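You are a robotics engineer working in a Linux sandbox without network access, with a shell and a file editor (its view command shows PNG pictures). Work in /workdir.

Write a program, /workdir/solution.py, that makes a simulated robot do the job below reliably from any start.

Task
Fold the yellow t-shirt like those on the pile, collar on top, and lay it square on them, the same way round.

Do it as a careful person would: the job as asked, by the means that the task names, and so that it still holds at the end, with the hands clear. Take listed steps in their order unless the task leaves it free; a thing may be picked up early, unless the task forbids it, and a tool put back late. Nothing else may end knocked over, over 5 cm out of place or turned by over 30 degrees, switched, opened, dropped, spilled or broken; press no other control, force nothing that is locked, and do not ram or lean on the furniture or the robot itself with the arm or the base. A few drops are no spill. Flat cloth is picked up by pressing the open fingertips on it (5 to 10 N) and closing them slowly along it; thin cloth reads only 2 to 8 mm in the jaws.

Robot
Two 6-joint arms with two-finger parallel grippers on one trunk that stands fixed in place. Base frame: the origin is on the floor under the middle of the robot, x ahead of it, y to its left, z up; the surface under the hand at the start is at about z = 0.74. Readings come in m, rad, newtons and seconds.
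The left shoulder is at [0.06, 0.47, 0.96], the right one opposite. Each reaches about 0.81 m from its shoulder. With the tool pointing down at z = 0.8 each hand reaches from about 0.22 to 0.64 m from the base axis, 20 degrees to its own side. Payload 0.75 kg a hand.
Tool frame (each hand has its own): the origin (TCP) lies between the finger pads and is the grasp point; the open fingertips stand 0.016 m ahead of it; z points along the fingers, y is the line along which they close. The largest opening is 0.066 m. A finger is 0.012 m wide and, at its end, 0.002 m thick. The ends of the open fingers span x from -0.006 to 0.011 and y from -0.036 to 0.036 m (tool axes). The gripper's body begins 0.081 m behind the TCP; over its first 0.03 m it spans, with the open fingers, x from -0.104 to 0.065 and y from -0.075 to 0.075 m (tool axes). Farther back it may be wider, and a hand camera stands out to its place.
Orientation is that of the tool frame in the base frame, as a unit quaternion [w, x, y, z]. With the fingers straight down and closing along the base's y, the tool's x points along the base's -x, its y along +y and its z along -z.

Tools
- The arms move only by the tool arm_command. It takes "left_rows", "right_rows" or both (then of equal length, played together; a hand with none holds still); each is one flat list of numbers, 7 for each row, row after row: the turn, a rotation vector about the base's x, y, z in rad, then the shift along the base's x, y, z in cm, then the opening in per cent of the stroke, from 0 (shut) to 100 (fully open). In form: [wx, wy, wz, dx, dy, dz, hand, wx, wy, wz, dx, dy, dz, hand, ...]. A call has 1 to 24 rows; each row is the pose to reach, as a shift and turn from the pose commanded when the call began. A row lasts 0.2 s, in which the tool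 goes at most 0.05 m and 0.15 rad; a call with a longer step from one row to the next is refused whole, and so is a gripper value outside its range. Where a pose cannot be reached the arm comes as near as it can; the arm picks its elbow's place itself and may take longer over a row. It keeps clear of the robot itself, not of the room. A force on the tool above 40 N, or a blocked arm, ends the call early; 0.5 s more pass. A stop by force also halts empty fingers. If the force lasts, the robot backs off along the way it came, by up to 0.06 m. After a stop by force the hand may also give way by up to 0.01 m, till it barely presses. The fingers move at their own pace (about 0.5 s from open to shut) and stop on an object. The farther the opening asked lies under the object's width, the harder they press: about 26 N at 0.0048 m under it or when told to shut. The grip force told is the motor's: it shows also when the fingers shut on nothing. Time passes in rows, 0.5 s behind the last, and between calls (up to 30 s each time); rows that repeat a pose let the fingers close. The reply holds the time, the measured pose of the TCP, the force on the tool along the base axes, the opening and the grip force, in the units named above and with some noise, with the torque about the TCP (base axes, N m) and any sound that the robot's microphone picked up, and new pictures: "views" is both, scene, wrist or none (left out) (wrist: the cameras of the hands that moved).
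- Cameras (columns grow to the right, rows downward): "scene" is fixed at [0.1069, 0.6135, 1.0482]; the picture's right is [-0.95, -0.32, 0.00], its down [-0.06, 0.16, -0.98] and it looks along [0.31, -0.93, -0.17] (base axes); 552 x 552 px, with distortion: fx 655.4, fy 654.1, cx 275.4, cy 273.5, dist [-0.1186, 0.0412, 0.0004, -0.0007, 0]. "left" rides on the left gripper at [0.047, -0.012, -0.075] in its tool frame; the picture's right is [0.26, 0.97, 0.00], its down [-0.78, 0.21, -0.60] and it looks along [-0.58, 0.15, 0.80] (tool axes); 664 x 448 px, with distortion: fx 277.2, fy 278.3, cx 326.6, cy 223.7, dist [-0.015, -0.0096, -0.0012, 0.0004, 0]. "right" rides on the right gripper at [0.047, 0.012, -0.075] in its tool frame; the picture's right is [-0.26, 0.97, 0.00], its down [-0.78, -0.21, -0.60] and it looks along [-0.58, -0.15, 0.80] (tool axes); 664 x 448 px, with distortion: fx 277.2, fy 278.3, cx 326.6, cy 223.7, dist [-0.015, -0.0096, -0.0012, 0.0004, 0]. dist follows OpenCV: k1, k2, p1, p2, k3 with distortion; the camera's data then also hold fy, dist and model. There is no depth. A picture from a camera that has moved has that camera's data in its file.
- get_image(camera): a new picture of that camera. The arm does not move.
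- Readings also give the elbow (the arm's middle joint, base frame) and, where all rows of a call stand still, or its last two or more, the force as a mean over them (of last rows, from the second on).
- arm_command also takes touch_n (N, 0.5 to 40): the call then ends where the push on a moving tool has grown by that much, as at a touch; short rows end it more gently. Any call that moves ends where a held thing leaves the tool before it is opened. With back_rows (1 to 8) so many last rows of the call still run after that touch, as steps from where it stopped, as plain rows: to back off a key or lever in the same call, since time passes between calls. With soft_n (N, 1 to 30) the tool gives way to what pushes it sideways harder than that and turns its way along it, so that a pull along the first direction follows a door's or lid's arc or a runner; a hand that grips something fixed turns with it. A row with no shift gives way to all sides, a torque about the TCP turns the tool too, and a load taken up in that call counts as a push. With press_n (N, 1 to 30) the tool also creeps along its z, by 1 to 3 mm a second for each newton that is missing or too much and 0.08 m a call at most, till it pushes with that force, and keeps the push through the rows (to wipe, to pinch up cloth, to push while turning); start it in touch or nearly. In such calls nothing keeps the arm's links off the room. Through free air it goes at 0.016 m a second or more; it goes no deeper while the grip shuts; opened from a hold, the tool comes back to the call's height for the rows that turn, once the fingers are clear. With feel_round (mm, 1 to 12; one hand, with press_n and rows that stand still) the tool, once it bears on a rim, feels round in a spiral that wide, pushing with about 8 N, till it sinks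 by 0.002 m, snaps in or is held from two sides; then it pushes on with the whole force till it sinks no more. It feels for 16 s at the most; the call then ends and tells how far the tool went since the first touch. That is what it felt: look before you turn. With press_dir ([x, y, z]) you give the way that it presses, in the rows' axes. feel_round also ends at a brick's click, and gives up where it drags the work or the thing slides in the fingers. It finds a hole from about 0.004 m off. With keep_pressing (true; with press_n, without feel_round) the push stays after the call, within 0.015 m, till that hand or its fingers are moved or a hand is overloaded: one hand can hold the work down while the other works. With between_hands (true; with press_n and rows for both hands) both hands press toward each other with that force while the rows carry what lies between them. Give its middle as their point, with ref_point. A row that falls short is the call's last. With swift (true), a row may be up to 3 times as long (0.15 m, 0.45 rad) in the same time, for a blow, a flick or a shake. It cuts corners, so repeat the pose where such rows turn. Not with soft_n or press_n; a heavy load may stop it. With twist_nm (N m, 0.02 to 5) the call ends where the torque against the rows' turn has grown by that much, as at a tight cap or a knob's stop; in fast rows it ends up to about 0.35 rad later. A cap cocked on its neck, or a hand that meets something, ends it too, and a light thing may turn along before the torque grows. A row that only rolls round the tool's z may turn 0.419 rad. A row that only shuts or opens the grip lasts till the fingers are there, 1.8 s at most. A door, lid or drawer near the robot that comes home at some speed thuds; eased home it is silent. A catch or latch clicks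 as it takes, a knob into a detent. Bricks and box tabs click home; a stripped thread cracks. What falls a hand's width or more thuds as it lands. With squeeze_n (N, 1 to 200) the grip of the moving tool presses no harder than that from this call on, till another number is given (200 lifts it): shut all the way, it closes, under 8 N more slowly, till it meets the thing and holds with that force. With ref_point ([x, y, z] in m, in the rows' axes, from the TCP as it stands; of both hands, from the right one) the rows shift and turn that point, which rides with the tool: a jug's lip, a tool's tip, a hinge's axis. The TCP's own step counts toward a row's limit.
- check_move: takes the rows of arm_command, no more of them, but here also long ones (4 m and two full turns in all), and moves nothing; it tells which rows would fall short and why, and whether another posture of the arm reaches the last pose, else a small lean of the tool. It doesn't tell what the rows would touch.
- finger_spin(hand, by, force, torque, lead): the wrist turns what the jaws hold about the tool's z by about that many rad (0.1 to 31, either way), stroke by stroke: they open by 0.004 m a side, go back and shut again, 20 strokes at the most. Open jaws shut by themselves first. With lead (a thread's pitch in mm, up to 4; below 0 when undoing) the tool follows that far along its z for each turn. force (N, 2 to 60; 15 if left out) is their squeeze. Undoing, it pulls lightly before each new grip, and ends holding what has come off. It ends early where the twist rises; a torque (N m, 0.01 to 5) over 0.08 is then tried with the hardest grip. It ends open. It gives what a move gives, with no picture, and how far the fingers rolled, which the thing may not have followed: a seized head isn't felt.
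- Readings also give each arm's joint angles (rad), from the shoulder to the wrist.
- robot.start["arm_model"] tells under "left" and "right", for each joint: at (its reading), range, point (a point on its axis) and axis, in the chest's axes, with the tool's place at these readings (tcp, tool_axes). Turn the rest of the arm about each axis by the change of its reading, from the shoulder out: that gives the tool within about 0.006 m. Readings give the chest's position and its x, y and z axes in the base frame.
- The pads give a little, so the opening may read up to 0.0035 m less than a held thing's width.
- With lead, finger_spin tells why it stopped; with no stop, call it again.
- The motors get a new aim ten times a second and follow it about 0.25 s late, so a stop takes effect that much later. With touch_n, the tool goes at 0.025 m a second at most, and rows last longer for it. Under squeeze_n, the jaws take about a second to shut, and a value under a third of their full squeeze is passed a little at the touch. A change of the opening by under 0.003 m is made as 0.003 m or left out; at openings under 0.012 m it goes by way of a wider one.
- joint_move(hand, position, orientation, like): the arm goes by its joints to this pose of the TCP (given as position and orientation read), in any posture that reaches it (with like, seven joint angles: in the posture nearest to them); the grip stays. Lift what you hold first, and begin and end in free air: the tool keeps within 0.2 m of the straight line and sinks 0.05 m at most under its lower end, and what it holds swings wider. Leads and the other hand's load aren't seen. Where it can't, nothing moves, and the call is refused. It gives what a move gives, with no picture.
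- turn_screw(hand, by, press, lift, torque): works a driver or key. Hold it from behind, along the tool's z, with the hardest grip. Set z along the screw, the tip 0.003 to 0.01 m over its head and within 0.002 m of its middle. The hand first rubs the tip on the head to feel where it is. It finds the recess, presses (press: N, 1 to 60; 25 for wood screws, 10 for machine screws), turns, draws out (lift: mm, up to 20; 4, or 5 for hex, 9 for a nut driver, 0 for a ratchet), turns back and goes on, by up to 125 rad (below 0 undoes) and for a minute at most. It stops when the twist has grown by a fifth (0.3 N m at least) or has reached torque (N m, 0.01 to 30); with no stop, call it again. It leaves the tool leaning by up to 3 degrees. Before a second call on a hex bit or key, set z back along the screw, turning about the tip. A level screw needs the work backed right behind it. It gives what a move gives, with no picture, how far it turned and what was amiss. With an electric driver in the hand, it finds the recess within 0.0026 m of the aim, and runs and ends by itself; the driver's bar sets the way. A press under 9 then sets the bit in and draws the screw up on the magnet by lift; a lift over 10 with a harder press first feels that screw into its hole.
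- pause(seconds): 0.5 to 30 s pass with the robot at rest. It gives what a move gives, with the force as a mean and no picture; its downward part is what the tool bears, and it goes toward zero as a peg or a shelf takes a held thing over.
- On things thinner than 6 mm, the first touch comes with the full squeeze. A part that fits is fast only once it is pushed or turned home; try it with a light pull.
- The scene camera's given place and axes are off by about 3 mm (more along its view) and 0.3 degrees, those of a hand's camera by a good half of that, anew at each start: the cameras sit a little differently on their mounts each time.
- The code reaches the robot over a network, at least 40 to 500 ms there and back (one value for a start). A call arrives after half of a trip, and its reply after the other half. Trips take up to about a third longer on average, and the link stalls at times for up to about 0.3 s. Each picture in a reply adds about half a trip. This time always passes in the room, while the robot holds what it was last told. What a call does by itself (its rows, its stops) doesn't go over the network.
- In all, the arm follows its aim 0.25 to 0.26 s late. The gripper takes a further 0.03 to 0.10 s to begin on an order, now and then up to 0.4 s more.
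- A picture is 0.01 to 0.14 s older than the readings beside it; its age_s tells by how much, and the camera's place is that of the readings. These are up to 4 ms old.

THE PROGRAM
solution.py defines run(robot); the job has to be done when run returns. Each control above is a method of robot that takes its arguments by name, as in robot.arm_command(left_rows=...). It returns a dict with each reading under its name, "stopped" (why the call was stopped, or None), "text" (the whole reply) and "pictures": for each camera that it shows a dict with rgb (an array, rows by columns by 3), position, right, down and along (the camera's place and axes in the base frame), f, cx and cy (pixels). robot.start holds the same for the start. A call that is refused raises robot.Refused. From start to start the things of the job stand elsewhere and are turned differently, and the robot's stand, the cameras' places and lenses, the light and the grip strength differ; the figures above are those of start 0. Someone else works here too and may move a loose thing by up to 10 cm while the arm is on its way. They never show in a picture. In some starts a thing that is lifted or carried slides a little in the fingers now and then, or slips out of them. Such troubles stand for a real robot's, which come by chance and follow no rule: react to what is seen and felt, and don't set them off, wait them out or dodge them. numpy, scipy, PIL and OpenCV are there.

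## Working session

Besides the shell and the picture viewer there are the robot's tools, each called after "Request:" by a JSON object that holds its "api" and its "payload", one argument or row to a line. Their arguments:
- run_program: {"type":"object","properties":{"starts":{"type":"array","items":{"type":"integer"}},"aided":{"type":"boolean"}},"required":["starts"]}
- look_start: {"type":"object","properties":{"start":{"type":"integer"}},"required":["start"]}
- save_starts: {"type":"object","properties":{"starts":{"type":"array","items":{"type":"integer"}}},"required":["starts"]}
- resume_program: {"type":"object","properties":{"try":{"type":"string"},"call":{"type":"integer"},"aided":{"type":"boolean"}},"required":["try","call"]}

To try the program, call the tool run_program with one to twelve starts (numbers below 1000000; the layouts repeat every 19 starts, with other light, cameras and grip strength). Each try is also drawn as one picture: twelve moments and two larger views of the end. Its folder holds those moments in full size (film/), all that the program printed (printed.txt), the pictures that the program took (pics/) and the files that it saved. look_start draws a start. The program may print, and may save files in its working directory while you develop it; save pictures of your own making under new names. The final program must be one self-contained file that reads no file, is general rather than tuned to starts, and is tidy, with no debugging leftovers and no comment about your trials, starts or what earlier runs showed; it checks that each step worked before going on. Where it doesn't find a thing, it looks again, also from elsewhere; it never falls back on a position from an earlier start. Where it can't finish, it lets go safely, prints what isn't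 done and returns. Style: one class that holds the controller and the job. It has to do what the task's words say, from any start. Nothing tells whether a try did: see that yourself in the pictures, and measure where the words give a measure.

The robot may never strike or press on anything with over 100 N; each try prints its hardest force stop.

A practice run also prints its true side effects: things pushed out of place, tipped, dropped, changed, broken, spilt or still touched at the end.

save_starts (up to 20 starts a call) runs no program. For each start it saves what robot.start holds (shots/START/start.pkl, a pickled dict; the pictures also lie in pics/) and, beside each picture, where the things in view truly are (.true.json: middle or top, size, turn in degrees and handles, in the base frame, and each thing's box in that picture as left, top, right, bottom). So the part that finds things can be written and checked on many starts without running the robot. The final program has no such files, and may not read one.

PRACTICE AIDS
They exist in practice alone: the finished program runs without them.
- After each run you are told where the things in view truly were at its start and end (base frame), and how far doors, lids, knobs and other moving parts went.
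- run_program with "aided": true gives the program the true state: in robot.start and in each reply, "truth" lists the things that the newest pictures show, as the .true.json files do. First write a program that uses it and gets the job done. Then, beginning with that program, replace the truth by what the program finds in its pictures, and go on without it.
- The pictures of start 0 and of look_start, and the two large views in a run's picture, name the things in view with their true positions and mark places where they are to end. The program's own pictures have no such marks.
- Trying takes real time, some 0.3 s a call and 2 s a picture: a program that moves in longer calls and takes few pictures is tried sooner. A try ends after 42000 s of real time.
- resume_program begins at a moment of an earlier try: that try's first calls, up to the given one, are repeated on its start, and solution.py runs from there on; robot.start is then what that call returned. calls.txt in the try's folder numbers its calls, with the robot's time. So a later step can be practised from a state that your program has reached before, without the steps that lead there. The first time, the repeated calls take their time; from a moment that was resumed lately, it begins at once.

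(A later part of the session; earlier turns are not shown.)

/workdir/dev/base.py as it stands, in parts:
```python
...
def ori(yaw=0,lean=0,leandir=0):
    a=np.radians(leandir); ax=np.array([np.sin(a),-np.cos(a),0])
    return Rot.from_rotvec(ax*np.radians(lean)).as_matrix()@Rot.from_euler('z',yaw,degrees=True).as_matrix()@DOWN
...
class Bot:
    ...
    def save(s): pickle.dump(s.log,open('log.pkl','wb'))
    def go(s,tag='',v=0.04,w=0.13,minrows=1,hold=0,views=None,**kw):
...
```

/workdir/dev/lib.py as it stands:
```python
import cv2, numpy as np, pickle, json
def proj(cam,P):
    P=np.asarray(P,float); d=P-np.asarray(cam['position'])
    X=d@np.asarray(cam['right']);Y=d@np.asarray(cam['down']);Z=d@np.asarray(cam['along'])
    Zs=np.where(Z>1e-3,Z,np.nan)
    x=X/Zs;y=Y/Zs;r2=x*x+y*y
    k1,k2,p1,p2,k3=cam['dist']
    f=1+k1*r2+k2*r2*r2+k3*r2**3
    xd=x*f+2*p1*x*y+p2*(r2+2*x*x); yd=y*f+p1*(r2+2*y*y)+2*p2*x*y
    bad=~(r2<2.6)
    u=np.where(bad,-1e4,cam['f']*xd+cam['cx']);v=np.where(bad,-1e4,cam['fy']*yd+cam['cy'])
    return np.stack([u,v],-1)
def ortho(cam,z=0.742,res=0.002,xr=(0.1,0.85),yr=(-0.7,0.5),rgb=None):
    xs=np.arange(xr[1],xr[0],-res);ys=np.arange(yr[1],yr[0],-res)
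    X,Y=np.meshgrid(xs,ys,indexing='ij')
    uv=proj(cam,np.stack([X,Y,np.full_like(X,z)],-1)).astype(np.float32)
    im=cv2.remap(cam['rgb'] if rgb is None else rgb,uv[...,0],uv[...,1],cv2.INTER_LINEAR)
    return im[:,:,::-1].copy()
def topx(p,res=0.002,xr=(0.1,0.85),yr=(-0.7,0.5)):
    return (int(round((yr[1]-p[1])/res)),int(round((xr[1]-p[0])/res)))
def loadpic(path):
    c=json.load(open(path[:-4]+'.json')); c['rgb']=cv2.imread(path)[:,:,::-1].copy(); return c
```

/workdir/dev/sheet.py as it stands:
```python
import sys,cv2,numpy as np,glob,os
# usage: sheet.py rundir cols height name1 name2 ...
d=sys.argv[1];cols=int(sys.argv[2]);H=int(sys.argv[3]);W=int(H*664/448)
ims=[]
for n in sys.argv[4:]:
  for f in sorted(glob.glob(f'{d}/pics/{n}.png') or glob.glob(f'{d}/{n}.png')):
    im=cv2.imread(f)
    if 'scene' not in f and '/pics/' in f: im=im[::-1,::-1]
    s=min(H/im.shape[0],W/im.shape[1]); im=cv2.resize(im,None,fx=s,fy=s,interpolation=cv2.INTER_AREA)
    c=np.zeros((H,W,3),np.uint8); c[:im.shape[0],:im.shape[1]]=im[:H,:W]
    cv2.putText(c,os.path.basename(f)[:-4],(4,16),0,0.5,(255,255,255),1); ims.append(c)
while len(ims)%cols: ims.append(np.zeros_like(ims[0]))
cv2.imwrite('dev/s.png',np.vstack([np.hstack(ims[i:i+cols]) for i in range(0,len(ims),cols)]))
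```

View /workdir/dev/s.png

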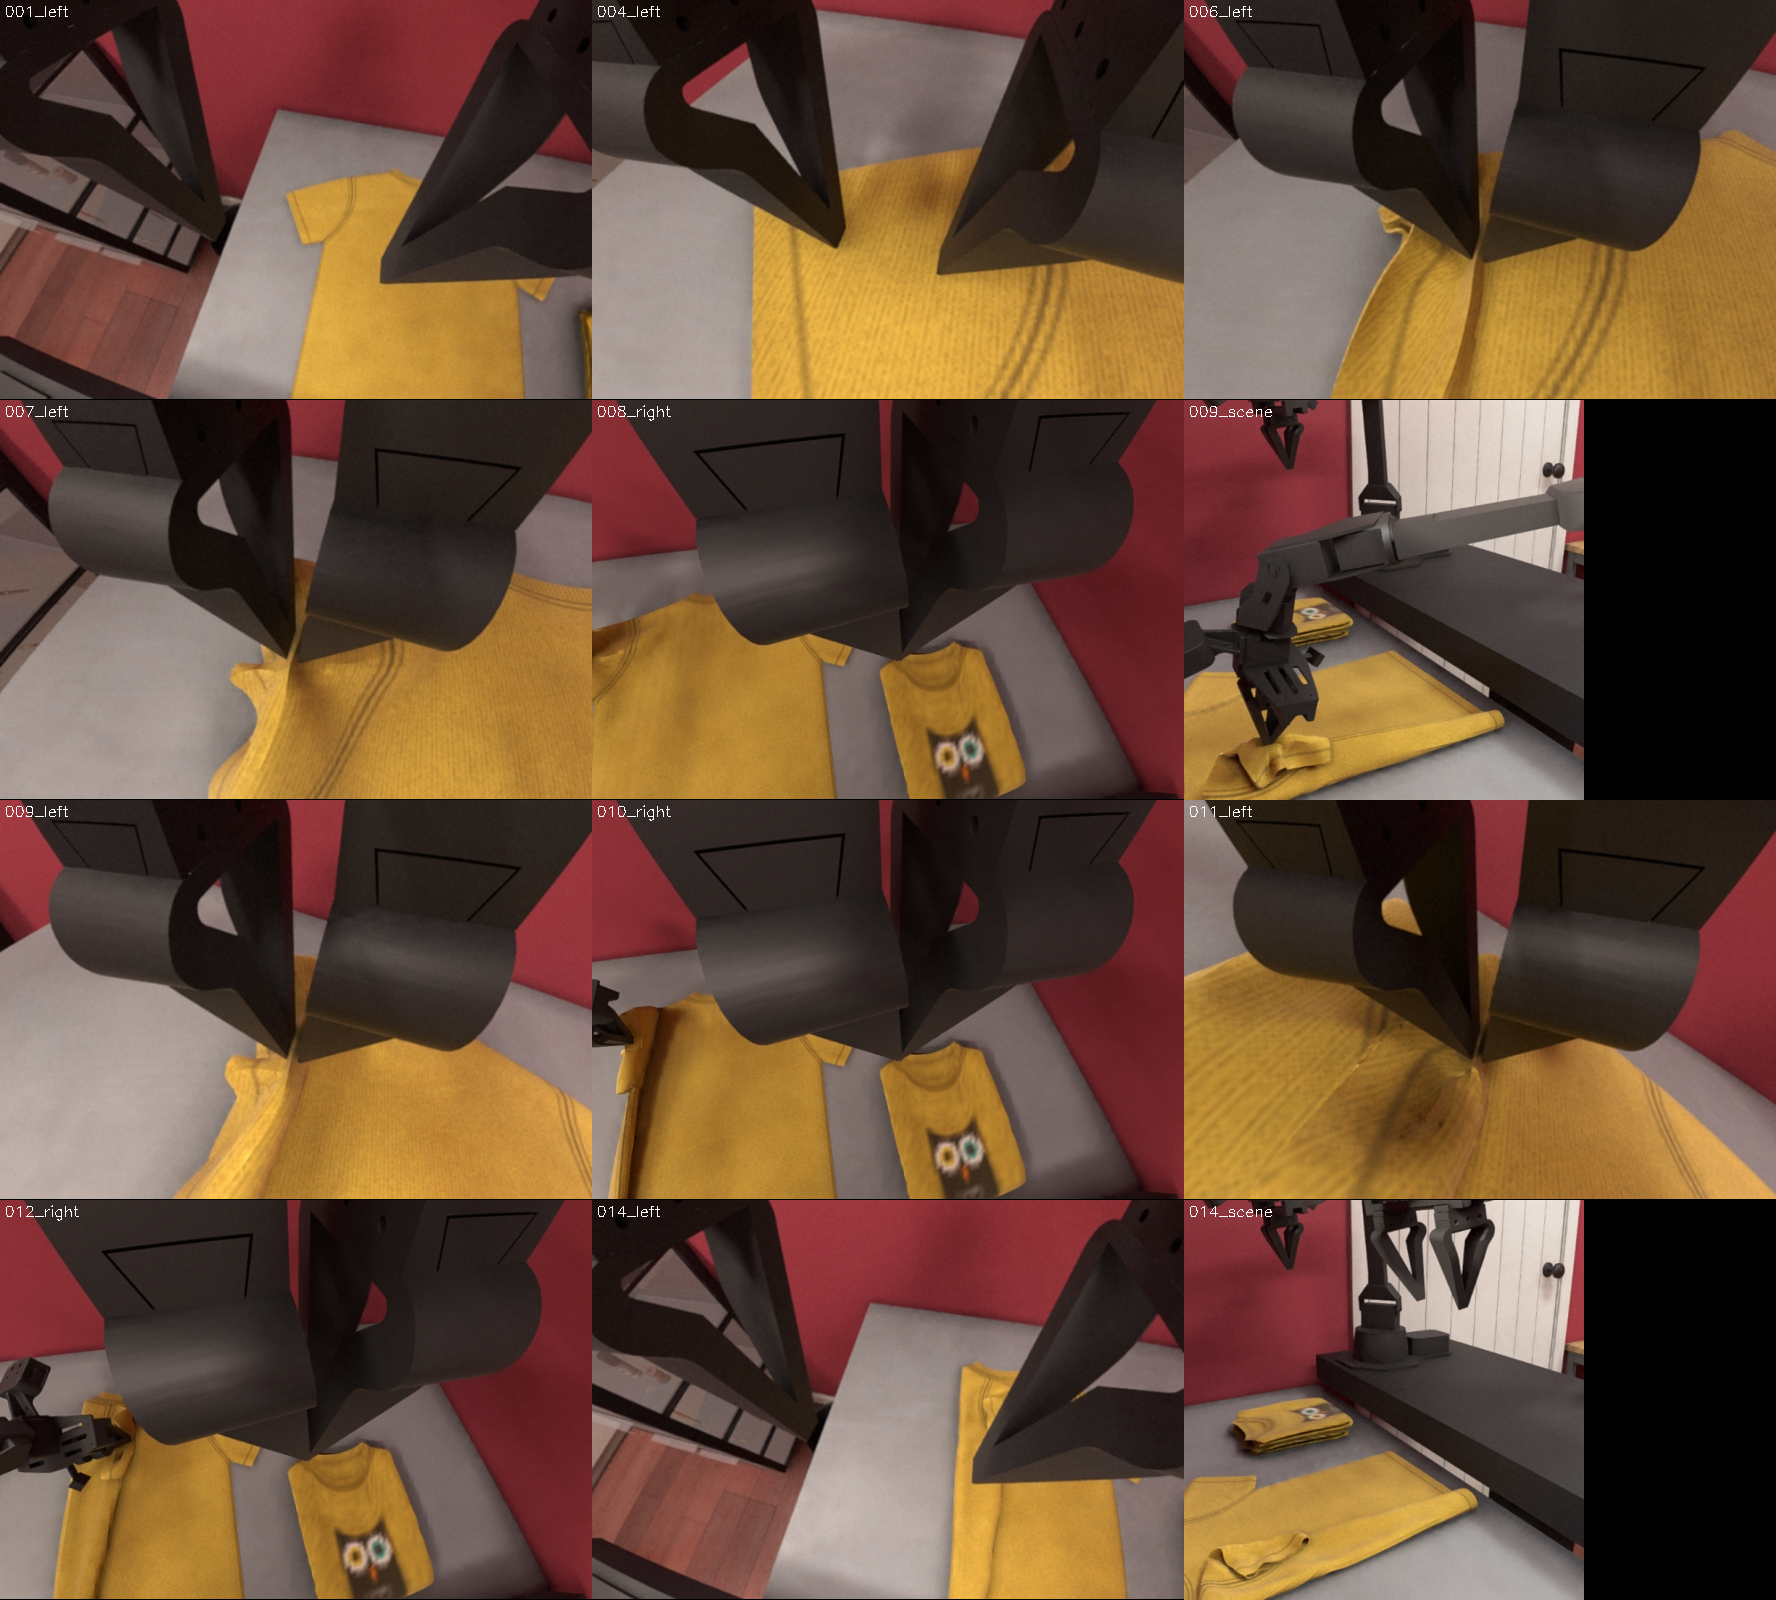

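```bash
cd /workdir; cat > dev/e2.py <<'E'
def M(p): return (p[0],-p[1],p[2])
def both(b,tag,p,yaw,lean,ld,g=100,**kw):
    return b.go(tag,left=(p,ori(yaw,lean,ld),g),right=(M(p),ori(-yaw,lean,-ld),g),v=0.045,w=0.14,**kw)
def run(robot):
    b=Bot(robot)
    try:
        V=dict(hold=2,views='wrist')
        both(b,'v1',(.33,.14,1.13),0,-12,0,**V)
        both(b,'v2',(.36,.30,1.16),0,-20,0,**V)
        both(b,'v3',(.30,.16,1.13),-50,-10,-50,**V)
        both(b,'v4',(.42,.20,0.95),0,-15,0,**V)
        both(b,'v5',(.44,.16,1.12),45,20,-45,**V)
        both(b,'v6',(.40,.14,1.19),90,30,-45,**V)
        both(b,'v7',(.42,.35,1.15),120,20,-20,**V)
        both(b,'v8',(.40,.40,1.10),90,0,0,**V)
        both(b,'v9',(.33,.14,1.13),0,-12,0,**V)
        b.go('over',left=((.30,.25,.80),ori(0),60),right=((.66,-.40,.80),ori(0,15,0),60),hold=2,views='wrist')
        for z in (.765,.755,.745,.735,.745,.765,.8):
            b.go('z%.3f'%z,left=((.30,.25,z),None,None),right=((.66,-.40,z),None,None),hold=2)
    finally: b.save()
E
cat dev/base.py dev/e2.py > solution.py
```

```text
(no output)
```

Request:
{"api": "run_program", "payload": {
  "starts": [1,6,15,8]
}}

```text
start 1: the program ran to its end; ended at 42 s after 17 calls; force stops 2, the hardest at 48 N; side effects: none; picture: runs/003_start1/film.png
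truly, at the start (base frame, m): yellow t-shirt middle [0.428, -0.022, 0.742], its own corners (two of the hem, then the upper outer ends) [[0.197, -0.189, 0.742], [0.197, 0.144, 0.742], [0.543, 0.23, 0.743], [0.543, -0.274, 0.743]], the middle of its top edge [0.631, -0.022, 0.742], 100% lying open; folded yellow t-shirt middle [0.428, -0.442, 0.771], turned -65.0 degrees; folded yellow t-shirt middle [0.44, -0.446, 0.75], turned -68.0 degrees
truly, at the end (base frame, m): yellow t-shirt middle [0.428, -0.022, 0.742], its own corners (two of the hem, then the upper outer ends) [[0.197, -0.189, 0.742], [0.197, 0.144, 0.742], [0.543, 0.23, 0.743], [0.543, -0.274, 0.743]], the middle of its top edge [0.631, -0.022, 0.742], 100% lying open; folded yellow t-shirt middle [0.44, -0.446, 0.75], turned -68.0 degrees; folded yellow t-shirt middle [0.428, -0.442, 0.771], turned -65.0 degrees
 l p=[0.2923 0.2115 0.7567] cmd-p=[ 7.7 38.5 -1.7] dR=[0.8 2.5 0.2] F=[-2.2, 1.0, 11.5] w=0.0382 g=0.1
    r p=[ 0.6469 -0.3594  0.7578] cmd-p=[ 13.1 -40.6  -2.8] dR=[-0.5  2.1 -1.1] F=[-17.6, -4.2, 20.1] w=0.039 g=0.1
[z0.745] t=35.3 real=92 stop=stopped in row 3 (left hand): the force on the tool passed its limit at 42 N (the readings are from after the stop); the commanded pose is now the measured one
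    l p=[0.2925 0.2113 0.7569] cmd-p=[  7.5  38.7 -11.9] dR=[0.8 2.6 1.4] F=[-2.4, 3.9, 7.3] w=0.0382 g=0.1
    r p=[ 0.649  -0.3587  0.7584] cmd-p=[ 11.  -41.3 -13.4] dR=[-0.5  2.8 -1.7] F=[-0.6, -0.8, 4.8] w=0.0395 g=0.0
    TEXT: ["left joints allow a turn about the tool's z of: [3.84, -2.094]", "right joints allow a turn about the tool's z of: [2.793, -3.142]", 'stops so far: 1, the hardest at 42 N', 'stopped in row 3 (left hand): the force on the tool passed its limit at 42 N (the readings are from after the stop); the commanded pose is now the measured one']
[z0.735] t=36.8 real=96 stop=stopped in row 4 (left hand): the force on the tool passed its limit at 48 N (the readings are from after the stop); the commanded pose is now the measured one
    l p=[0.2937 0.2124 0.758 ] cmd-p=[  6.3  37.6 -23. ] dR=[2.8 1.6 0.7] F=[-0.8, 0.7, 5.3] w=0.039 g=0.1
    r p=[ 0.6562 -0.3626  0.7591] cmd-p=[  3.8 -37.4 -24.1] dR=[-1.3  0.7 -0.2] F=[2.6, 0.3, 4.8] w=0.0403 g=0.8
    TEXT: ["left joints allow a turn about the tool's z of: [3.84, -2.269]", "right joints allow a turn about the tool's z of: [2.793, -3.142]", 'stops so far: 2, the hardest at 48 N', 'stopped in row 4 (left hand): the force on the tool passed its limit at 48 N (the readings are from after the stop); the commanded pose is now the measured one']
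[z0.745] t=38.5 real=101 stop=None
    l p=[0.2933 0.2159 0.759 ] cmd-p=[  6.7  34.1 -14. ] dR=[2.9 1.8 1.3] F=[-7.2, -16.3, 29.1] w=0.0356 g=0.1
    r p=[ 0.6571 -0.3647  0.7592] cmd-p=[  2.9 -35.3 -14.2] dR=[-1.2  0.8 -1.9] F=[-3.4, 6.4, 15.4] w=0.0387 g=0.1
[z0.765] t=39.9 real=104 stop=None
    l p=[0.3014 0.25   0.7603] cmd-p=[-1.4  0.   4.7] dR=[-0.2 -0.2 -0.5] F=[4.1, -3.4, -4.8] w=0.0395 g=0.2
    r p=[ 0.6577 -0.4016  0.7595] cmd-p=[2.3 1.6 5.5] dR=[-0.4 -0.5  0.2] F=[4.8, 1.2, -2.6] w=0.04 g=0.0
[z0.800] t=41.4 real=108 stop=None
    l p=[0.2984 0.2528 0.7943] cmd-p=[ 1.6 -2.8  5.7] dR=[-0.6 -0.7 -0.1] F=[0.1, -0.2, -5.8] w=0.0395 g=0.0
    r p=[ 0.6555 -0.4015  0.7843] cmd-p=[ 4.5  1.5 15.7] dR=[-0.2 -1.5 -0.1] F=[1.9, 0.5, -4.8] w=0.04 g=0.1

start 6: the program ran to its end; ended at 41 s after 17 calls; force stops 1, the hardest at 59 N; side effects: none; picture: runs/003_start6/film.png
truly, at the start (base frame, m): yellow t-shirt middle [0.428, -0.022, 0.742], its own corners (two of the hem, then the upper outer ends) [[0.197, -0.189, 0.742], [0.197, 0.144, 0.742], [0.543, 0.23, 0.743], [0.543, -0.274, 0.743]], the middle of its top edge [0.631, -0.022, 0.742], 100% lying open; folded yellow t-shirt middle [0.411, -0.396, 0.771], turned -87.0 degrees; folded yellow t-shirt middle [0.423, -0.402, 0.75], turned -90.0 degrees
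truly, at the end (base frame, m): yellow t-shirt middle [0.428, -0.022, 0.742], its own corners (two of the hem, then the upper outer ends) [[0.197, -0.189, 0.742], [0.197, 0.144, 0.742], [0.543, 0.23, 0.743], [0.543, -0.274, 0.743]], the middle of its top edge [0.631, -0.022, 0.742], 100% lying open; folded yellow t-shirt middle [0.423, -0.402, 0.75], turned -90.0 degrees; folded yellow t-shirt middle [0.411, -0.396, 0.771], turned -87.0 degrees
md-p=[ 5.1 17.9 -2.5] dR=[ 1.1  1.5 -0. ] F=[0.6, -1.2, 2.8] w=0.0389 g=0.0
    r p=[ 0.6441 -0.3628  0.7901] cmd-p=[ 15.9 -37.2   9.9] dR=[-0.7  1.3  0. ] F=[-9.1, -2.5, 2.8] w=0.04 g=0.0
[z0.765] t=31.2 real=90 stop=None
    l p=[0.2948 0.2325 0.7669] cmd-p=[ 5.2 17.5 -1.9] dR=[ 1.1  1.5 -0.1] F=[1.8, -0.8, 3.2] w=0.0389 g=0.1
    r p=[ 0.6453 -0.3615  0.7583] cmd-p=[ 14.7 -38.5   6.7] dR=[-0.8  1.4 -0.4] F=[-7.4, -0.4, 7.3] w=0.0397 g=0.1
[z0.755] t=32.7 real=95 stop=None
    l p=[0.2942 0.2327 0.757 ] cmd-p=[ 5.8 17.3 -2. ] dR=[ 1.   1.5 -0.1] F=[0.5, -0.1, 2.6] w=0.0389 g=0.1
    r p=[ 0.6466 -0.3609  0.758 ] cmd-p=[ 13.4 -39.1  -3. ] dR=[-0.8  1.9 -0.8] F=[-15.3, -3.6, 17.9] w=0.0394 g=0.0
[z0.745] t=34.7 real=100 stop=None
    l p=[0.2953 0.2323 0.7558] cmd-p=[  4.7  17.7 -10.8] dR=[1.3 1.7 0.7] F=[-8.8, 10.8, 35.5] w=0.0377 g=0.0
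    r p=[ 0.6486 -0.3602  0.7571] cmd-p=[ 11.4 -39.8 -12.1] dR=[-0.7  2.5 -1.4] F=[-23.2, -5.2, 29.5] w=0.0389 g=0.0
[z0.735] t=35.9 real=103 stop=stopped in row 2 (left hand): the force on the tool passed its limit at 59 N (the readings are from after the stop); the commanded pose is now the measured one
    l p=[0.2951 0.2325 0.7561] cmd-p=[  4.9  17.5 -21.1] dR=[0.9 1.6 1.9] F=[-9.4, 9.9, 30.5] w=0.0383 g=0.0
    r p=[ 0.6493 -0.3601  0.7583] cmd-p=[ 10.7 -39.9 -23.3] dR=[-0.6  2.8 -1.9] F=[-2.1, -0.1, 4.5] w=0.0397 g=0.0
    TEXT: ["left joints allow a turn about the tool's z of: [3.84, -2.269]", "right joints allow a turn about the tool's z of: [2.793, -3.142]", 'stops so far: 1, the hardest at 59 N', 'stopped in row 2 (left hand): the force on the tool passed its limit at 59 N (the readings are from after the stop); the commanded pose is now the measured one']
[z0.745] t=37.5 real=108 stop=None
    l p=[0.2954 0.2335 0.7566] cmd-p=[  4.6  16.5 -11.6] dR=[ 2.   0.9 -0.4] F=[-7.4, -4.1, 35.4] w=0.0397 g=0.1
    r p=[ 0.6569 -0.3665  0.7579] cmd-p=[  3.1 -33.5 -12.9] dR=[-0.6  0.6 -2.9] F=[-19.4, 1.4, 16.6] w=0.0409 g=1.7
[z0.765] t=39.0 real=113 stop=None
    l p=[0.2992 0.2505 0.7614] cmd-p=[ 0.8 -0.5  3.6] dR=[ 0.6 -0.  -1.4] F=[4.7, -3.1, -6.3] w=0.04 g=0.1
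    r p=[ 0.6571 -0.3865  0.7588] cmd-p=[  2.9 -13.5   6.2] dR=[-0.4 -0.5 -0.6] F=[-5.2, 3.0, 1.7] w=0.0403 g=0.5
[z0.800] t=40.4 real=117 stop=None
    l p=[0.2962 0.2528 0.7964] cmd-p=[ 3.8 -2.8  3.6] dR=[ 0.2 -0.4 -1.3] F=[2.4, -1.4, -5.8] w=0.04 g=0.1
    r p=[ 0.6555 -0.3989  0.783 ] cmd-p=[ 4.5 -1.1 17. ] dR=[-0.1 -1.5  0.6] F=[0.2, 0.3, -4.8] w=0.04 g=0.0

start 15: the program ran to its end; ended at 35 s after 17 calls; force stops 2, the hardest at 57 N; side effects: none; picture: runs/003_start15/film.png
truly, at the start (base frame, m): yellow t-shirt middle [0.428, -0.022, 0.742], its own corners (two of the hem, then the upper outer ends) [[0.197, -0.189, 0.742], [0.197, 0.144, 0.742], [0.543, 0.23, 0.743], [0.543, -0.274, 0.743]], the middle of its top edge [0.631, -0.022, 0.742], 100% lying open; folded yellow t-shirt middle [0.374, -0.437, 0.771], turned -92.0 degrees; folded yellow t-shirt middle [0.384, -0.447, 0.75], turned -94.0 degrees
truly, at the end (base frame, m): yellow t-shirt middle [0.428, -0.022, 0.742], its own corners (two of the hem, then the upper outer ends) [[0.197, -0.189, 0.742], [0.197, 0.144, 0.742], [0.543, 0.23, 0.743], [0.543, -0.274, 0.743]], the middle of its top edge [0.631, -0.022, 0.742], 100% lying open; folded yellow t-shirt middle [0.384, -0.447, 0.75], turned -94.0 degrees; folded yellow t-shirt middle [0.374, -0.437, 0.771], turned -92.0 degrees
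.2913 0.21   0.7576] cmd-p=[ 8.7 40.  -2.6] dR=[0.8 2.5 0. ] F=[-5.3, 4.7, 31.2] w=0.0403 g=4.3
    r p=[ 0.6489 -0.362   0.756 ] cmd-p=[ 11.1 -38.   -1. ] dR=[-1.   2.   0.4] F=[-15.1, -2.8, 17.5] w=0.0389 g=1.3
[z0.745] t=29.3 real=83 stop=stopped in row 2 (left hand): the force on the tool passed its limit at 55 N (the readings are from after the stop); the commanded pose is now the measured one
    l p=[0.2912 0.2106 0.7576] cmd-p=[  8.8  39.4 -12.6] dR=[0.8 2.5 0. ] F=[-2.5, 1.3, 4.9] w=0.0391 g=0.3
    r p=[ 0.6496 -0.3616  0.7565] cmd-p=[ 10.4 -38.4 -11.5] dR=[-1.   2.2  0.7] F=[-0.4, 1.3, 4.2] w=0.0386 g=0.9
    TEXT: ["left joints allow a turn about the tool's z of: [3.84, -2.094]", "right joints allow a turn about the tool's z of: [2.793, -3.316]", 'stops so far: 1, the hardest at 55 N', 'stopped in row 2 (left hand): the force on the tool passed its limit at 55 N (the readings are from after the stop); the commanded pose is now the measured one']
[z0.735] t=30.5 real=86 stop=stopped in row 3 (left hand): the force on the tool passed its limit at 57 N (the readings are from after the stop); the commanded pose is now the measured one
    l p=[0.2905 0.2113 0.7587] cmd-p=[  9.5  38.7 -23.7] dR=[2.4 1.1 0.3] F=[-3.1, 2.7, 8.6] w=0.0389 g=0.0
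    r p=[ 0.6566 -0.3656  0.7563] cmd-p=[  3.4 -34.4 -21.3] dR=[-1.3  0.7 -0.5] F=[-5.7, -0.5, 7.1] w=0.038 g=0.0
    TEXT: ["left joints allow a turn about the tool's z of: [3.84, -2.094]", "right joints allow a turn about the tool's z of: [2.793, -3.142]", 'stops so far: 2, the hardest at 57 N', 'stopped in row 3 (left hand): the force on the tool passed its limit at 57 N (the readings are from after the stop); the commanded pose is now the measured one']
[z0.745] t=32.5 real=91 stop=None
    l p=[0.2892 0.2135 0.7591] cmd-p=[ 10.8  36.5 -14.1] dR=[2.6 1.4 2. ] F=[-9.9, -19.1, 25.4] w=0.0357 g=0.0
    r p=[ 0.6574 -0.3686  0.7565] cmd-p=[  2.6 -31.4 -11.5] dR=[-0.3  0.3 -1.9] F=[-1.5, 4.9, 10.2] w=0.0397 g=0.0
[z0.765] t=33.7 real=94 stop=None
    l p=[0.3014 0.251  0.7605] cmd-p=[-1.4 -1.   4.5] dR=[-0.4 -0.6 -0.5] F=[2.9, -2.8, -6.5] w=0.0397 g=0.0
    r p=[ 0.6559 -0.3913  0.7566] cmd-p=[ 4.1 -8.7  8.4] dR=[ 0.5 -0.7 -0.9] F=[12.2, 3.2, -3.7] w=0.0403 g=0.1
[z0.800] t=35.0 real=96 stop=None
    l p=[0.2992 0.253  0.7945] cmd-p=[ 0.8 -3.   5.5] dR=[-1.  -0.9 -0.2] F=[0.6, -0.2, -5.7] w=0.0397 g=0.0
    r p=[ 0.6544 -0.3981  0.7871] cmd-p=[ 5.6 -1.9 12.9] dR=[ 0.7 -1.5 -0.4] F=[4.0, 0.9, -4.4] w=0.0405 g=0.1

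start 8: the program ran to its end; ended at 44 s after 17 calls; force stops 2, the hardest at 65 N; side effects: none; picture: runs/003_start8/film.png
truly, at the start (base frame, m): yellow t-shirt middle [0.428, -0.022, 0.742], its own corners (two of the hem, then the upper outer ends) [[0.197, -0.189, 0.742], [0.197, 0.144, 0.742], [0.543, 0.23, 0.743], [0.543, -0.274, 0.743]], the middle of its top edge [0.631, -0.022, 0.742], 100% lying open; folded yellow t-shirt middle [0.345, -0.434, 0.771], turned -113.0 degrees; folded yellow t-shirt middle [0.35, -0.44, 0.75], turned -116.0 degrees
truly, at the end (base frame, m): yellow t-shirt middle [0.428, -0.022, 0.742], its own corners (two of the hem, then the upper outer ends) [[0.197, -0.189, 0.742], [0.197, 0.144, 0.742], [0.543, 0.23, 0.743], [0.543, -0.274, 0.743]], the middle of its top edge [0.631, -0.022, 0.742], 100% lying open; folded yellow t-shirt middle [0.35, -0.44, 0.75], turned -116.0 degrees; folded yellow t-shirt middle [0.345, -0.434, 0.771], turned -113.0 degrees
101 0.7565] cmd-p=[ 8.6 39.9 -1.5] dR=[ 0.9  2.9 -0. ] F=[-1.8, 2.0, 20.6] w=0.0395 g=2.1
    r p=[ 0.6474 -0.3646  0.7588] cmd-p=[ 12.6 -35.4  -3.8] dR=[-0.9  1.8  0.6] F=[-23.2, -4.2, 24.3] w=0.0391 g=1.1
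[z0.745] t=37.1 real=99 stop=stopped in row 3 (left hand): the force on the tool passed its limit at 50 N (the readings are from after the stop); the commanded pose is now the measured one
    l p=[0.291  0.2102 0.7567] cmd-p=[  9.   39.8 -11.7] dR=[ 1.   2.9 -0.1] F=[-1.2, 1.4, 7.2] w=0.0395 g=2.5
    r p=[ 0.6496 -0.3639  0.7593] cmd-p=[ 10.4 -36.1 -14.3] dR=[-1.1  2.4  1.1] F=[0.9, 0.9, 3.6] w=0.0386 g=0.3
    TEXT: ["left joints allow a turn about the tool's z of: [3.84, -2.094]", "right joints allow a turn about the tool's z of: [2.793, -3.316]", 'stops so far: 1, the hardest at 50 N', 'stopped in row 3 (left hand): the force on the tool passed its limit at 50 N (the readings are from after the stop); the commanded pose is now the measured one']
[z0.735] t=38.7 real=103 stop=stopped in row 4 (left hand): the force on the tool passed its limit at 65 N (the readings are from after the stop); the commanded pose is now the measured one
    l p=[0.2896 0.2126 0.758 ] cmd-p=[ 10.4  37.4 -23. ] dR=[2.8 1.4 0.9] F=[-4.1, 4.2, 2.4] w=0.0386 g=0.1
    r p=[ 0.6555 -0.3659  0.7598] cmd-p=[  4.5 -34.1 -24.8] dR=[-0.9  0.5 -0.7] F=[5.2, 0.4, 2.1] w=0.0386 g=0.5
    TEXT: ["left joints allow a turn about the tool's z of: [3.84, -2.094]", "right joints allow a turn about the tool's z of: [2.793, -3.142]", 'stops so far: 2, the hardest at 65 N', 'stopped in row 4 (left hand): the force on the tool passed its limit at 65 N (the readings are from after the stop); the commanded pose is now the measured one']
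[z0.745] t=41.0 real=110 stop=None
    l p=[0.2909 0.2163 0.7581] cmd-p=[  9.1  33.7 -13.1] dR=[2.3 1.3 1.3] F=[-11.0, -17.5, 26.8] w=0.0363 g=0.0
    r p=[ 0.6585 -0.3682  0.7603] cmd-p=[  1.5 -31.8 -15.3] dR=[-1.1  0.9 -1.6] F=[-10.4, 3.7, 13.8] w=0.0399 g=0.2
[z0.765] t=42.6 real=113 stop=None
    l p=[0.3022 0.2486 0.7607] cmd-p=[-2.2  1.4  4.3] dR=[-0.4 -0.2 -0.5] F=[4.5, -3.2, -7.1] w=0.0397 g=0.0
    r p=[ 0.6588 -0.3966  0.7605] cmd-p=[ 1.2 -3.4  4.5] dR=[-0.1 -0.2 -0. ] F=[7.7, 0.6, -3.0] w=0.0407 g=0.1
[z0.800] t=44.2 real=117 stop=None
    l p=[0.2993 0.2518 0.7947] cmd-p=[ 0.7 -1.8  5.3] dR=[-0.9 -0.6 -0.1] F=[0.7, -1.4, -5.8] w=0.0397 g=0.1
    r p=[ 0.6544 -0.3985  0.7844] cmd-p=[ 5.6 -1.5 15.6] dR=[ 0.1 -1.5 -0.1] F=[1.0, 1.1, -5.1] w=0.0407 g=0.0
```

```bash
ls -la --time-style=full-iso /workdir/runs/*/printed.txt
```

```text
-rw-r--r-- 1 agent agent 2330 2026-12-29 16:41:23.520041445 +0000 /workdir/runs/002_start7/printed.txt
-rw-r--r-- 1 agent agent 5291 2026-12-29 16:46:01.224054721 +0000 /workdir/runs/003_start1/printed.txt
-rw-r--r-- 1 agent agent 5313 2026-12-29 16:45:49.696054170 +0000 /workdir/runs/003_start15/printed.txt
-rw-r--r-- 1 agent agent 4824 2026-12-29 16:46:10.388055159 +0000 /workdir/runs/003_start6/printed.txt
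-rw-r--r-- 1 agent agent 5327 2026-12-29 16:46:09.805202680 +0000 /workdir/runs/003_start8/printed.txt
```

```bash
cd /workdir; head -32 runs/003_start1/printed.txt | cut -c1-170; python3 - <<'E'
import pickle
L=pickle.load(open('runs/003_start1/log.pkl','rb'))
for tag,rep,cmd in L[:10]:
    print(tag,[l for l in rep['text'].split('\n') if not l.startswith(('left_','right_','chest','time'))], rep['left_joint angles'])
print(L[0][1].keys())
E
python3 dev/sheet.py runs/003_start1 4 270 '00[1-8]_left' '00[1-8]_right'
```

```text
[v1] t=1.9 real=5 stop=None
    l p=[0.3328 0.1394 1.1357] cmd-p=[-2.8  0.6 -5.7] dR=[ 0.3  0.3 -0.1] F=[-9.8, 10.1, -9.0] w=0.066 g=0.1
    r p=[ 0.3312 -0.1385  1.1336] cmd-p=[-1.2 -1.5 -3.6] dR=[0.2 0.3 0.1] F=[-7.6, -8.2, -7.3] w=0.066 g=0.1
[v2] t=4.0 real=12 stop=None
    l p=[0.3577 0.2554 1.1485] cmd-p=[ 2.3 44.6 11.5] dR=[ 0.5  2.2 -0.9] F=[11.1, -5.6, 4.6] w=0.066 g=0.0
    r p=[ 0.3561 -0.2569  1.1494] cmd-p=[  3.9 -43.1  10.6] dR=[-0.   1.8  0.5] F=[8.4, 4.6, 4.1] w=0.066 g=0.1
[v3] t=7.1 real=19 stop=None
    l p=[0.2922 0.1183 1.1258] cmd-p=[ 7.8 41.7  4.2] dR=[ 2.1  0.3 -0.3] F=[-6.5, 9.9, -5.9] w=0.066 g=0.2
    r p=[ 0.287  -0.1211  1.1229] cmd-p=[ 13.  -38.9   7.1] dR=[-1.9  0.4  0.4] F=[-6.1, -9.2, -6.3] w=0.066 g=0.1
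[v4] t=10.2 real=26 stop=None
    l p=[0.4121 0.1619 0.9472] cmd-p=[ 7.9 38.1  2.8] dR=[ 1.   2.6 -0.1] F=[1.3, -1.5, 3.7] w=0.066 g=0.1
    r p=[ 0.4099 -0.1621  0.9454] cmd-p=[ 10.1 -37.9   4.6] dR=[-0.3  2.7  0. ] F=[-0.4, -1.0, 2.3] w=0.066 g=0.0
[v5] t=13.2 real=34 stop=None
    l p=[0.4357 0.1167 1.1009] cmd-p=[ 4.3 43.3 19.1] dR=[-2.7  1.  -0.8] F=[-1.6, 1.7, -5.3] w=0.066 g=0.1
    r p=[ 0.4297 -0.1199  1.0955] cmd-p=[ 10.3 -40.1  24.5] dR=[3.1 0.8 0.7] F=[1.1, 0.6, -3.4] w=0.066 g=0.0
[v6] t=16.0 real=42 stop=None
    l p=[0.3978 0.0939 1.1712] cmd-p=[ 2.2 46.1 18.8] dR=[-4.4 -0.6 -1.1] F=[0.4, 0.4, -4.5] w=0.066 g=0.0
    r p=[ 0.3932 -0.0953  1.1685] cmd-p=[  6.8 -44.7  21.5] dR=[ 4.5 -1.   1.1] F=[0.5, 0.4, -5.0] w=0.066 g=0.1
[v7] t=18.7 real=49 stop=None
    l p=[0.4182 0.3057 1.1426] cmd-p=[ 1.8 44.3  7.4] dR=[-3.6 -1.6 -0.5] F=[5.5, -3.4, 2.2] w=0.066 g=0.0
    r p=[ 0.4117 -0.3075  1.1417] cmd-p=[  8.3 -42.5   8.3] dR=[ 3.5 -1.9  0.8] F=[6.6, 3.8, 3.3] w=0.066 g=0.1
[v8] t=21.3 real=58 stop=None
    l p=[0.3954 0.3575 1.0988] cmd-p=[ 4.6 42.5  1.2] dR=[-2.8  1.2 -0.2] F=[0.6, -0.2, 3.0] w=0.066 g=0.0
    r p=[ 0.3902 -0.3584  1.0973] cmd-p=[  9.8 -41.6   2.7] dR=[ 2.8  0.6 -0.2] F=[-0.4, -1.5, 0.0] w=0.066 g=0.0
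[v9] t=25.3 real=67 stop=None
    l p=[0.3253 0.1003 1.1253] cmd-p=[ 4.7 39.7  4.7] dR=[ 0.4  2.4 -0.6] F=[-9.6, 11.1, -9.0] w=0.066 g=0.0
    r p=[ 0.3201 -0.0979  1.121 ] cmd-p=[  9.9 -42.1   9. ] dR=[0.  2.7 0.5] F=[-8.6, -11.1, -7.9] w=0.066 g=0.0
[over] t=30.4 real=81 stop=None
    l p=[0.2935 0.2103 0.801 ] cmd-p=[ 6.5 39.7 -1. ] dR=[1.  2.6 0.2] F=[1.1, -1.0, 4.0] w=0.0387 g=0.0
    r p=[ 0.6434 -0.3614  0.7876] cmd-p=[ 16.6 -38.6  12.4] dR=[-0.4  1.4 -0.2] F=[-10.9, -2.4, 2.9] w=0.04 g=0.2
[z0.765] t=32.3 real=85 stop=None
    l p=[0.293  0.2109 0.766 ] cmd-p=[ 7.  39.1 -1. ] dR=[1.  2.6 0.1] F=[0.8, -0.9, 3.7] w=0.0387 g=0.1
v1 ["left joints allow a turn about the tool's z of: [3.84, -2.094]", "right joints allow a turn about the tool's z of: [2.094, -3.84]"] [0.81, 0.44, 0.0, 0.7, 0.182, 2.131, 0.897]
v2 ['left hand out of reach, approached as far as the arm can: row 4 (row 4: joint 5 at its end (1 is at the shoulder); short by 0.042 m and 0.035 rad)', 'right hand out of reach, approached as far as the arm can: row 4 (row 4: joint 5 at its end (1 is at the shoulder); short by 0.042 m and 0.035 rad)', "left joints allow a turn about the tool's z of: [3.665, -2.269]", "right joints allow a turn about the tool's z of: [2.269, -3.665]"] [0.532, 0.264, 0.0, 0.953, 0.208, 2.18, 0.644]
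v3 ["left joints allow a turn about the tool's z of: [3.142, -2.793]", "right joints allow a turn about the tool's z of: [2.793, -3.142]"] [0.972, 0.394, 0.0, 0.805, 0.038, 2.086, 0.117]
v4 ["left joints allow a turn about the tool's z of: [3.665, -2.269]", "right joints allow a turn about the tool's z of: [2.269, -3.665]"] [0.656, 0.527, 0.0, 1.201, 0.145, 1.576, 0.646]
v5 ["left joints allow a turn about the tool's z of: [4.538, -1.396]", "right joints allow a turn about the tool's z of: [1.396, -4.538]"] [0.771, 0.351, 0.0, 0.99, -0.042, 1.471, 1.559]
v6 ["left joints allow a turn about the tool's z of: [5.411, -0.524]", "right joints allow a turn about the tool's z of: [0.524, -5.411]"] [0.874, 0.288, 0.0, 0.876, -0.089, 1.522, 2.431]
v7 ["left joints allow a turn about the tool's z of: [5.585, -0.349]", "right joints allow a turn about the tool's z of: [0.349, -5.585]"] [0.475, -0.049, 0.0, 1.382, -0.087, 1.517, 2.562]
v8 ["left joints allow a turn about the tool's z of: [4.887, -1.047]", "right joints allow a turn about the tool's z of: [1.047, -4.887]"] [0.353, -0.014, 0.0, 1.457, -0.052, 1.693, 1.92]
v9 ["left joints allow a turn about the tool's z of: [4.014, -2.094]", "right joints allow a turn about the tool's z of: [1.92, -4.014]"] [0.888, 0.55, 0.0, 0.546, 0.162, 2.142, 0.981]
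over ["left joints allow a turn about the tool's z of: [3.84, -2.094]", "right joints allow a turn about the tool's z of: [2.793, -3.142]"] [0.852, 0.302, 0.0, 2.133, -0.037, 0.665, 0.876]
dict_keys(['stopped', 'text', 'time', 'left_position', 'left_orientation', 'left_contact_force', 'left_mean force', 'left_torque', 'left_grip_width', 'left_grip_force', 'left_joint angles', 'left_elbow', 'right_position', 'right_orientation', 'right_contact_force', 'right_mean force', 'right_torque', 'right_grip_width', 'right_grip_force', 'right_joint angles', 'right_elbow', "left joints allow a turn about the tool's z of", "right joints allow a turn about the tool's z of", 'chest position', 'chest axes', 'pictures'])
```

View /workdir/dev/s.png

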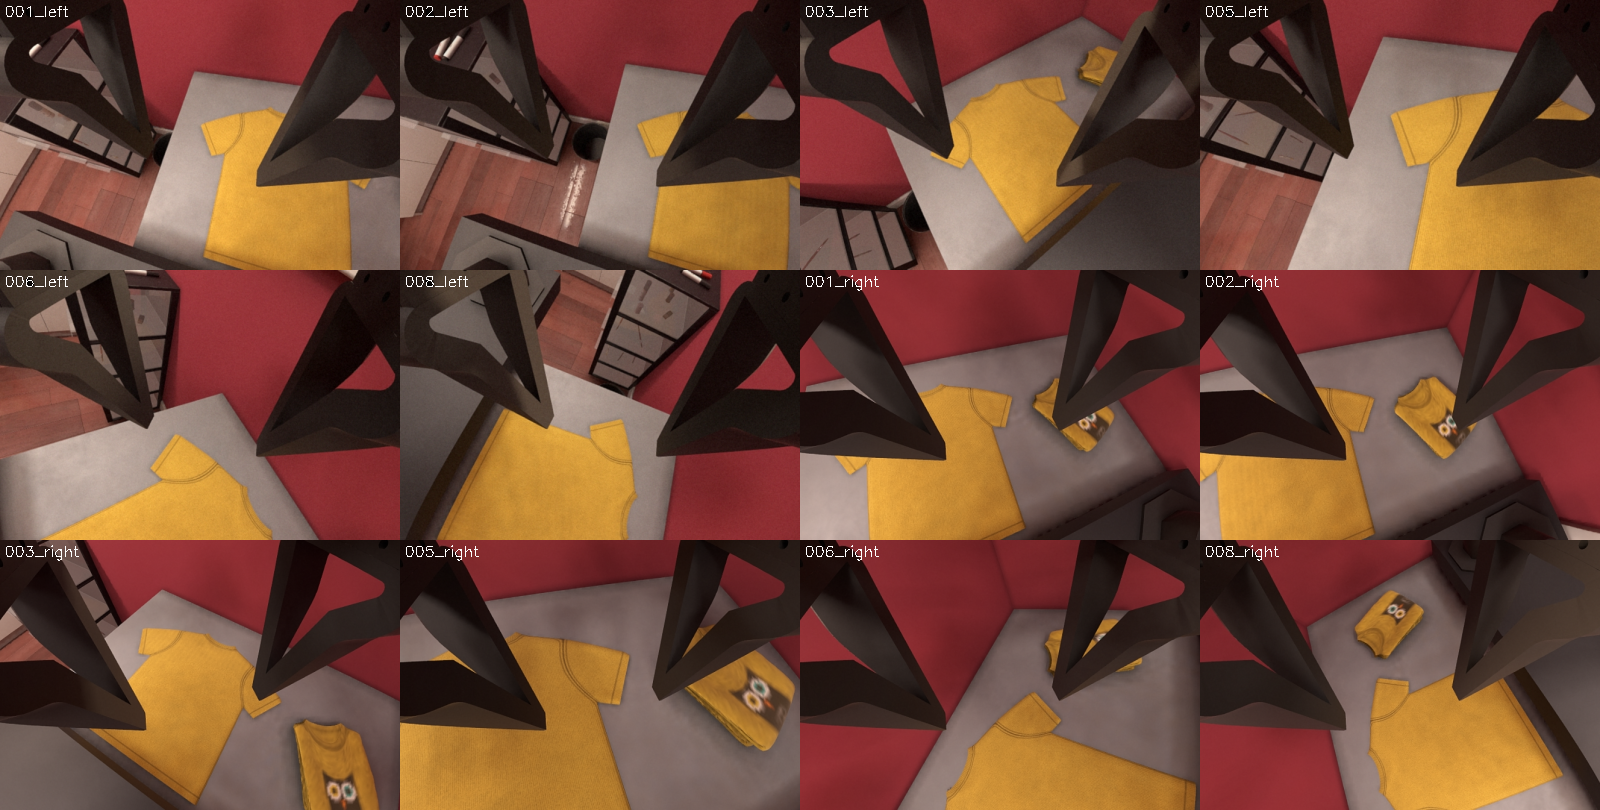

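```bash
cd /workdir; cat > dev/seg1.py <<'E'
import sys; sys.path.insert(0,'dev')
from lib import *
ims=[]
for r,n in [('003_start8','003_right'),('003_start6','003_left'),('003_start15','001_right')]:
    c=loadpic(f'runs/{r}/pics/{n}.png'); f=cv2.GaussianBlur(c['rgb'].astype(np.float32),(0,0),1.0)
    R,G,B=f[...,0],f[...,1],f[...,2]
    y=(G-B)/(G+B+10); rd=(R-G)/(R+G+10)
    ims.append(np.hstack([c['rgb'][:,:,::-1],cv2.applyColorMap(np.clip(y*255/0.8+40,0,255).astype(np.uint8),cv2.COLORMAP_JET),cv2.applyColorMap(np.clip(rd*255/0.7+20,0,255).astype(np.uint8),cv2.COLORMAP_JET)]))
cv2.imwrite('dev/s.png',cv2.resize(np.vstack(ims),None,fx=.75,fy=.75,interpolation=cv2.INTER_AREA))
E
python3 dev/seg1.py; python3 - <<'E'
import pickle
for i in range(0,19,3):
    s=pickle.load(open(f'/workdir/shots/{i}/start.pkl','rb'))
    import numpy as np
    from scipy.spatial.transform import Rotation as Rot
    for h in ('left','right'):
        c=s['pictures'][h]; q=s[h+'_orientation']; R=Rot.from_quat([*q[1:],q[0]]).as_matrix()
        print(i,h,c['f'],c['fy'],c['cx'],c['cy'],c['dist'],(R.T@(c['position']-s[h+'_position'])).round(4),(R.T@c['along']).round(3),c['rgb'].shape)
E
```

```text
0 left 277.2 278.3 326.6 223.7 [-0.015  -0.0096 -0.0012  0.0004  0.    ] [ 0.0471 -0.0125 -0.076 ] [-0.577  0.153  0.803] (448, 664, 3)
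0 right 277.2 278.3 326.6 223.7 [-0.015  -0.0096 -0.0012  0.0004  0.    ] [ 0.0474  0.0127 -0.0757] [-0.577 -0.154  0.802] (448, 664, 3)
3 left 277.2 278.3 326.6 223.7 [-0.015  -0.0096 -0.0012  0.0004  0.    ] [ 0.0472 -0.0125 -0.0759] [-0.576  0.154  0.803] (448, 664, 3)
3 right 277.2 278.3 326.6 223.7 [-0.015  -0.0096 -0.0012  0.0004  0.    ] [ 0.0468  0.0126 -0.0755] [-0.576 -0.153  0.803] (448, 664, 3)
6 left 277.2 278.3 326.6 223.7 [-0.015  -0.0096 -0.0012  0.0004  0.    ] [ 0.0473 -0.0124 -0.0759] [-0.576  0.154  0.803] (448, 664, 3)
6 right 277.2 278.3 326.6 223.7 [-0.015  -0.0096 -0.0012  0.0004  0.    ] [ 0.0474  0.0122 -0.0757] [-0.576 -0.152  0.803] (448, 664, 3)
9 left 277.2 278.3 326.6 223.7 [-0.015  -0.0096 -0.0012  0.0004  0.    ] [ 0.0471 -0.0126 -0.0762] [-0.577  0.155  0.802] (448, 664, 3)
9 right 277.2 278.3 326.6 223.7 [-0.015  -0.0096 -0.0012  0.0004  0.    ] [ 0.047   0.0126 -0.0756] [-0.578 -0.153  0.802] (448, 664, 3)
12 left 277.2 278.3 326.6 223.7 [-0.015  -0.0096 -0.0012  0.0004  0.    ] [ 0.0473 -0.0124 -0.0759] [-0.576  0.153  0.803] (448, 664, 3)
12 right 277.2 278.3 326.6 223.7 [-0.015  -0.0096 -0.0012  0.0004  0.    ] [ 0.0469  0.0124 -0.0754] [-0.576 -0.152  0.803] (448, 664, 3)
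15 left 277.2 278.3 326.6 223.7 [-0.015  -0.0096 -0.0012  0.0004  0.    ] [ 0.0472 -0.0125 -0.0759] [-0.578  0.153  0.801] (448, 664, 3)
15 right 277.2 278.3 326.6 223.7 [-0.015  -0.0096 -0.0012  0.0004  0.    ] [ 0.0471  0.0123 -0.0755] [-0.576 -0.154  0.803] (448, 664, 3)
18 left 277.2 278.3 326.6 223.7 [-0.015  -0.0096 -0.0012  0.0004  0.    ] [ 0.047  -0.0128 -0.0759] [-0.575  0.153  0.803] (448, 664, 3)
18 right 277.2 278.3 326.6 223.7 [-0.015  -0.0096 -0.0012  0.0004  0.    ] [ 0.0469  0.0124 -0.0759] [-0.575 -0.154  0.803] (448, 664, 3)
```

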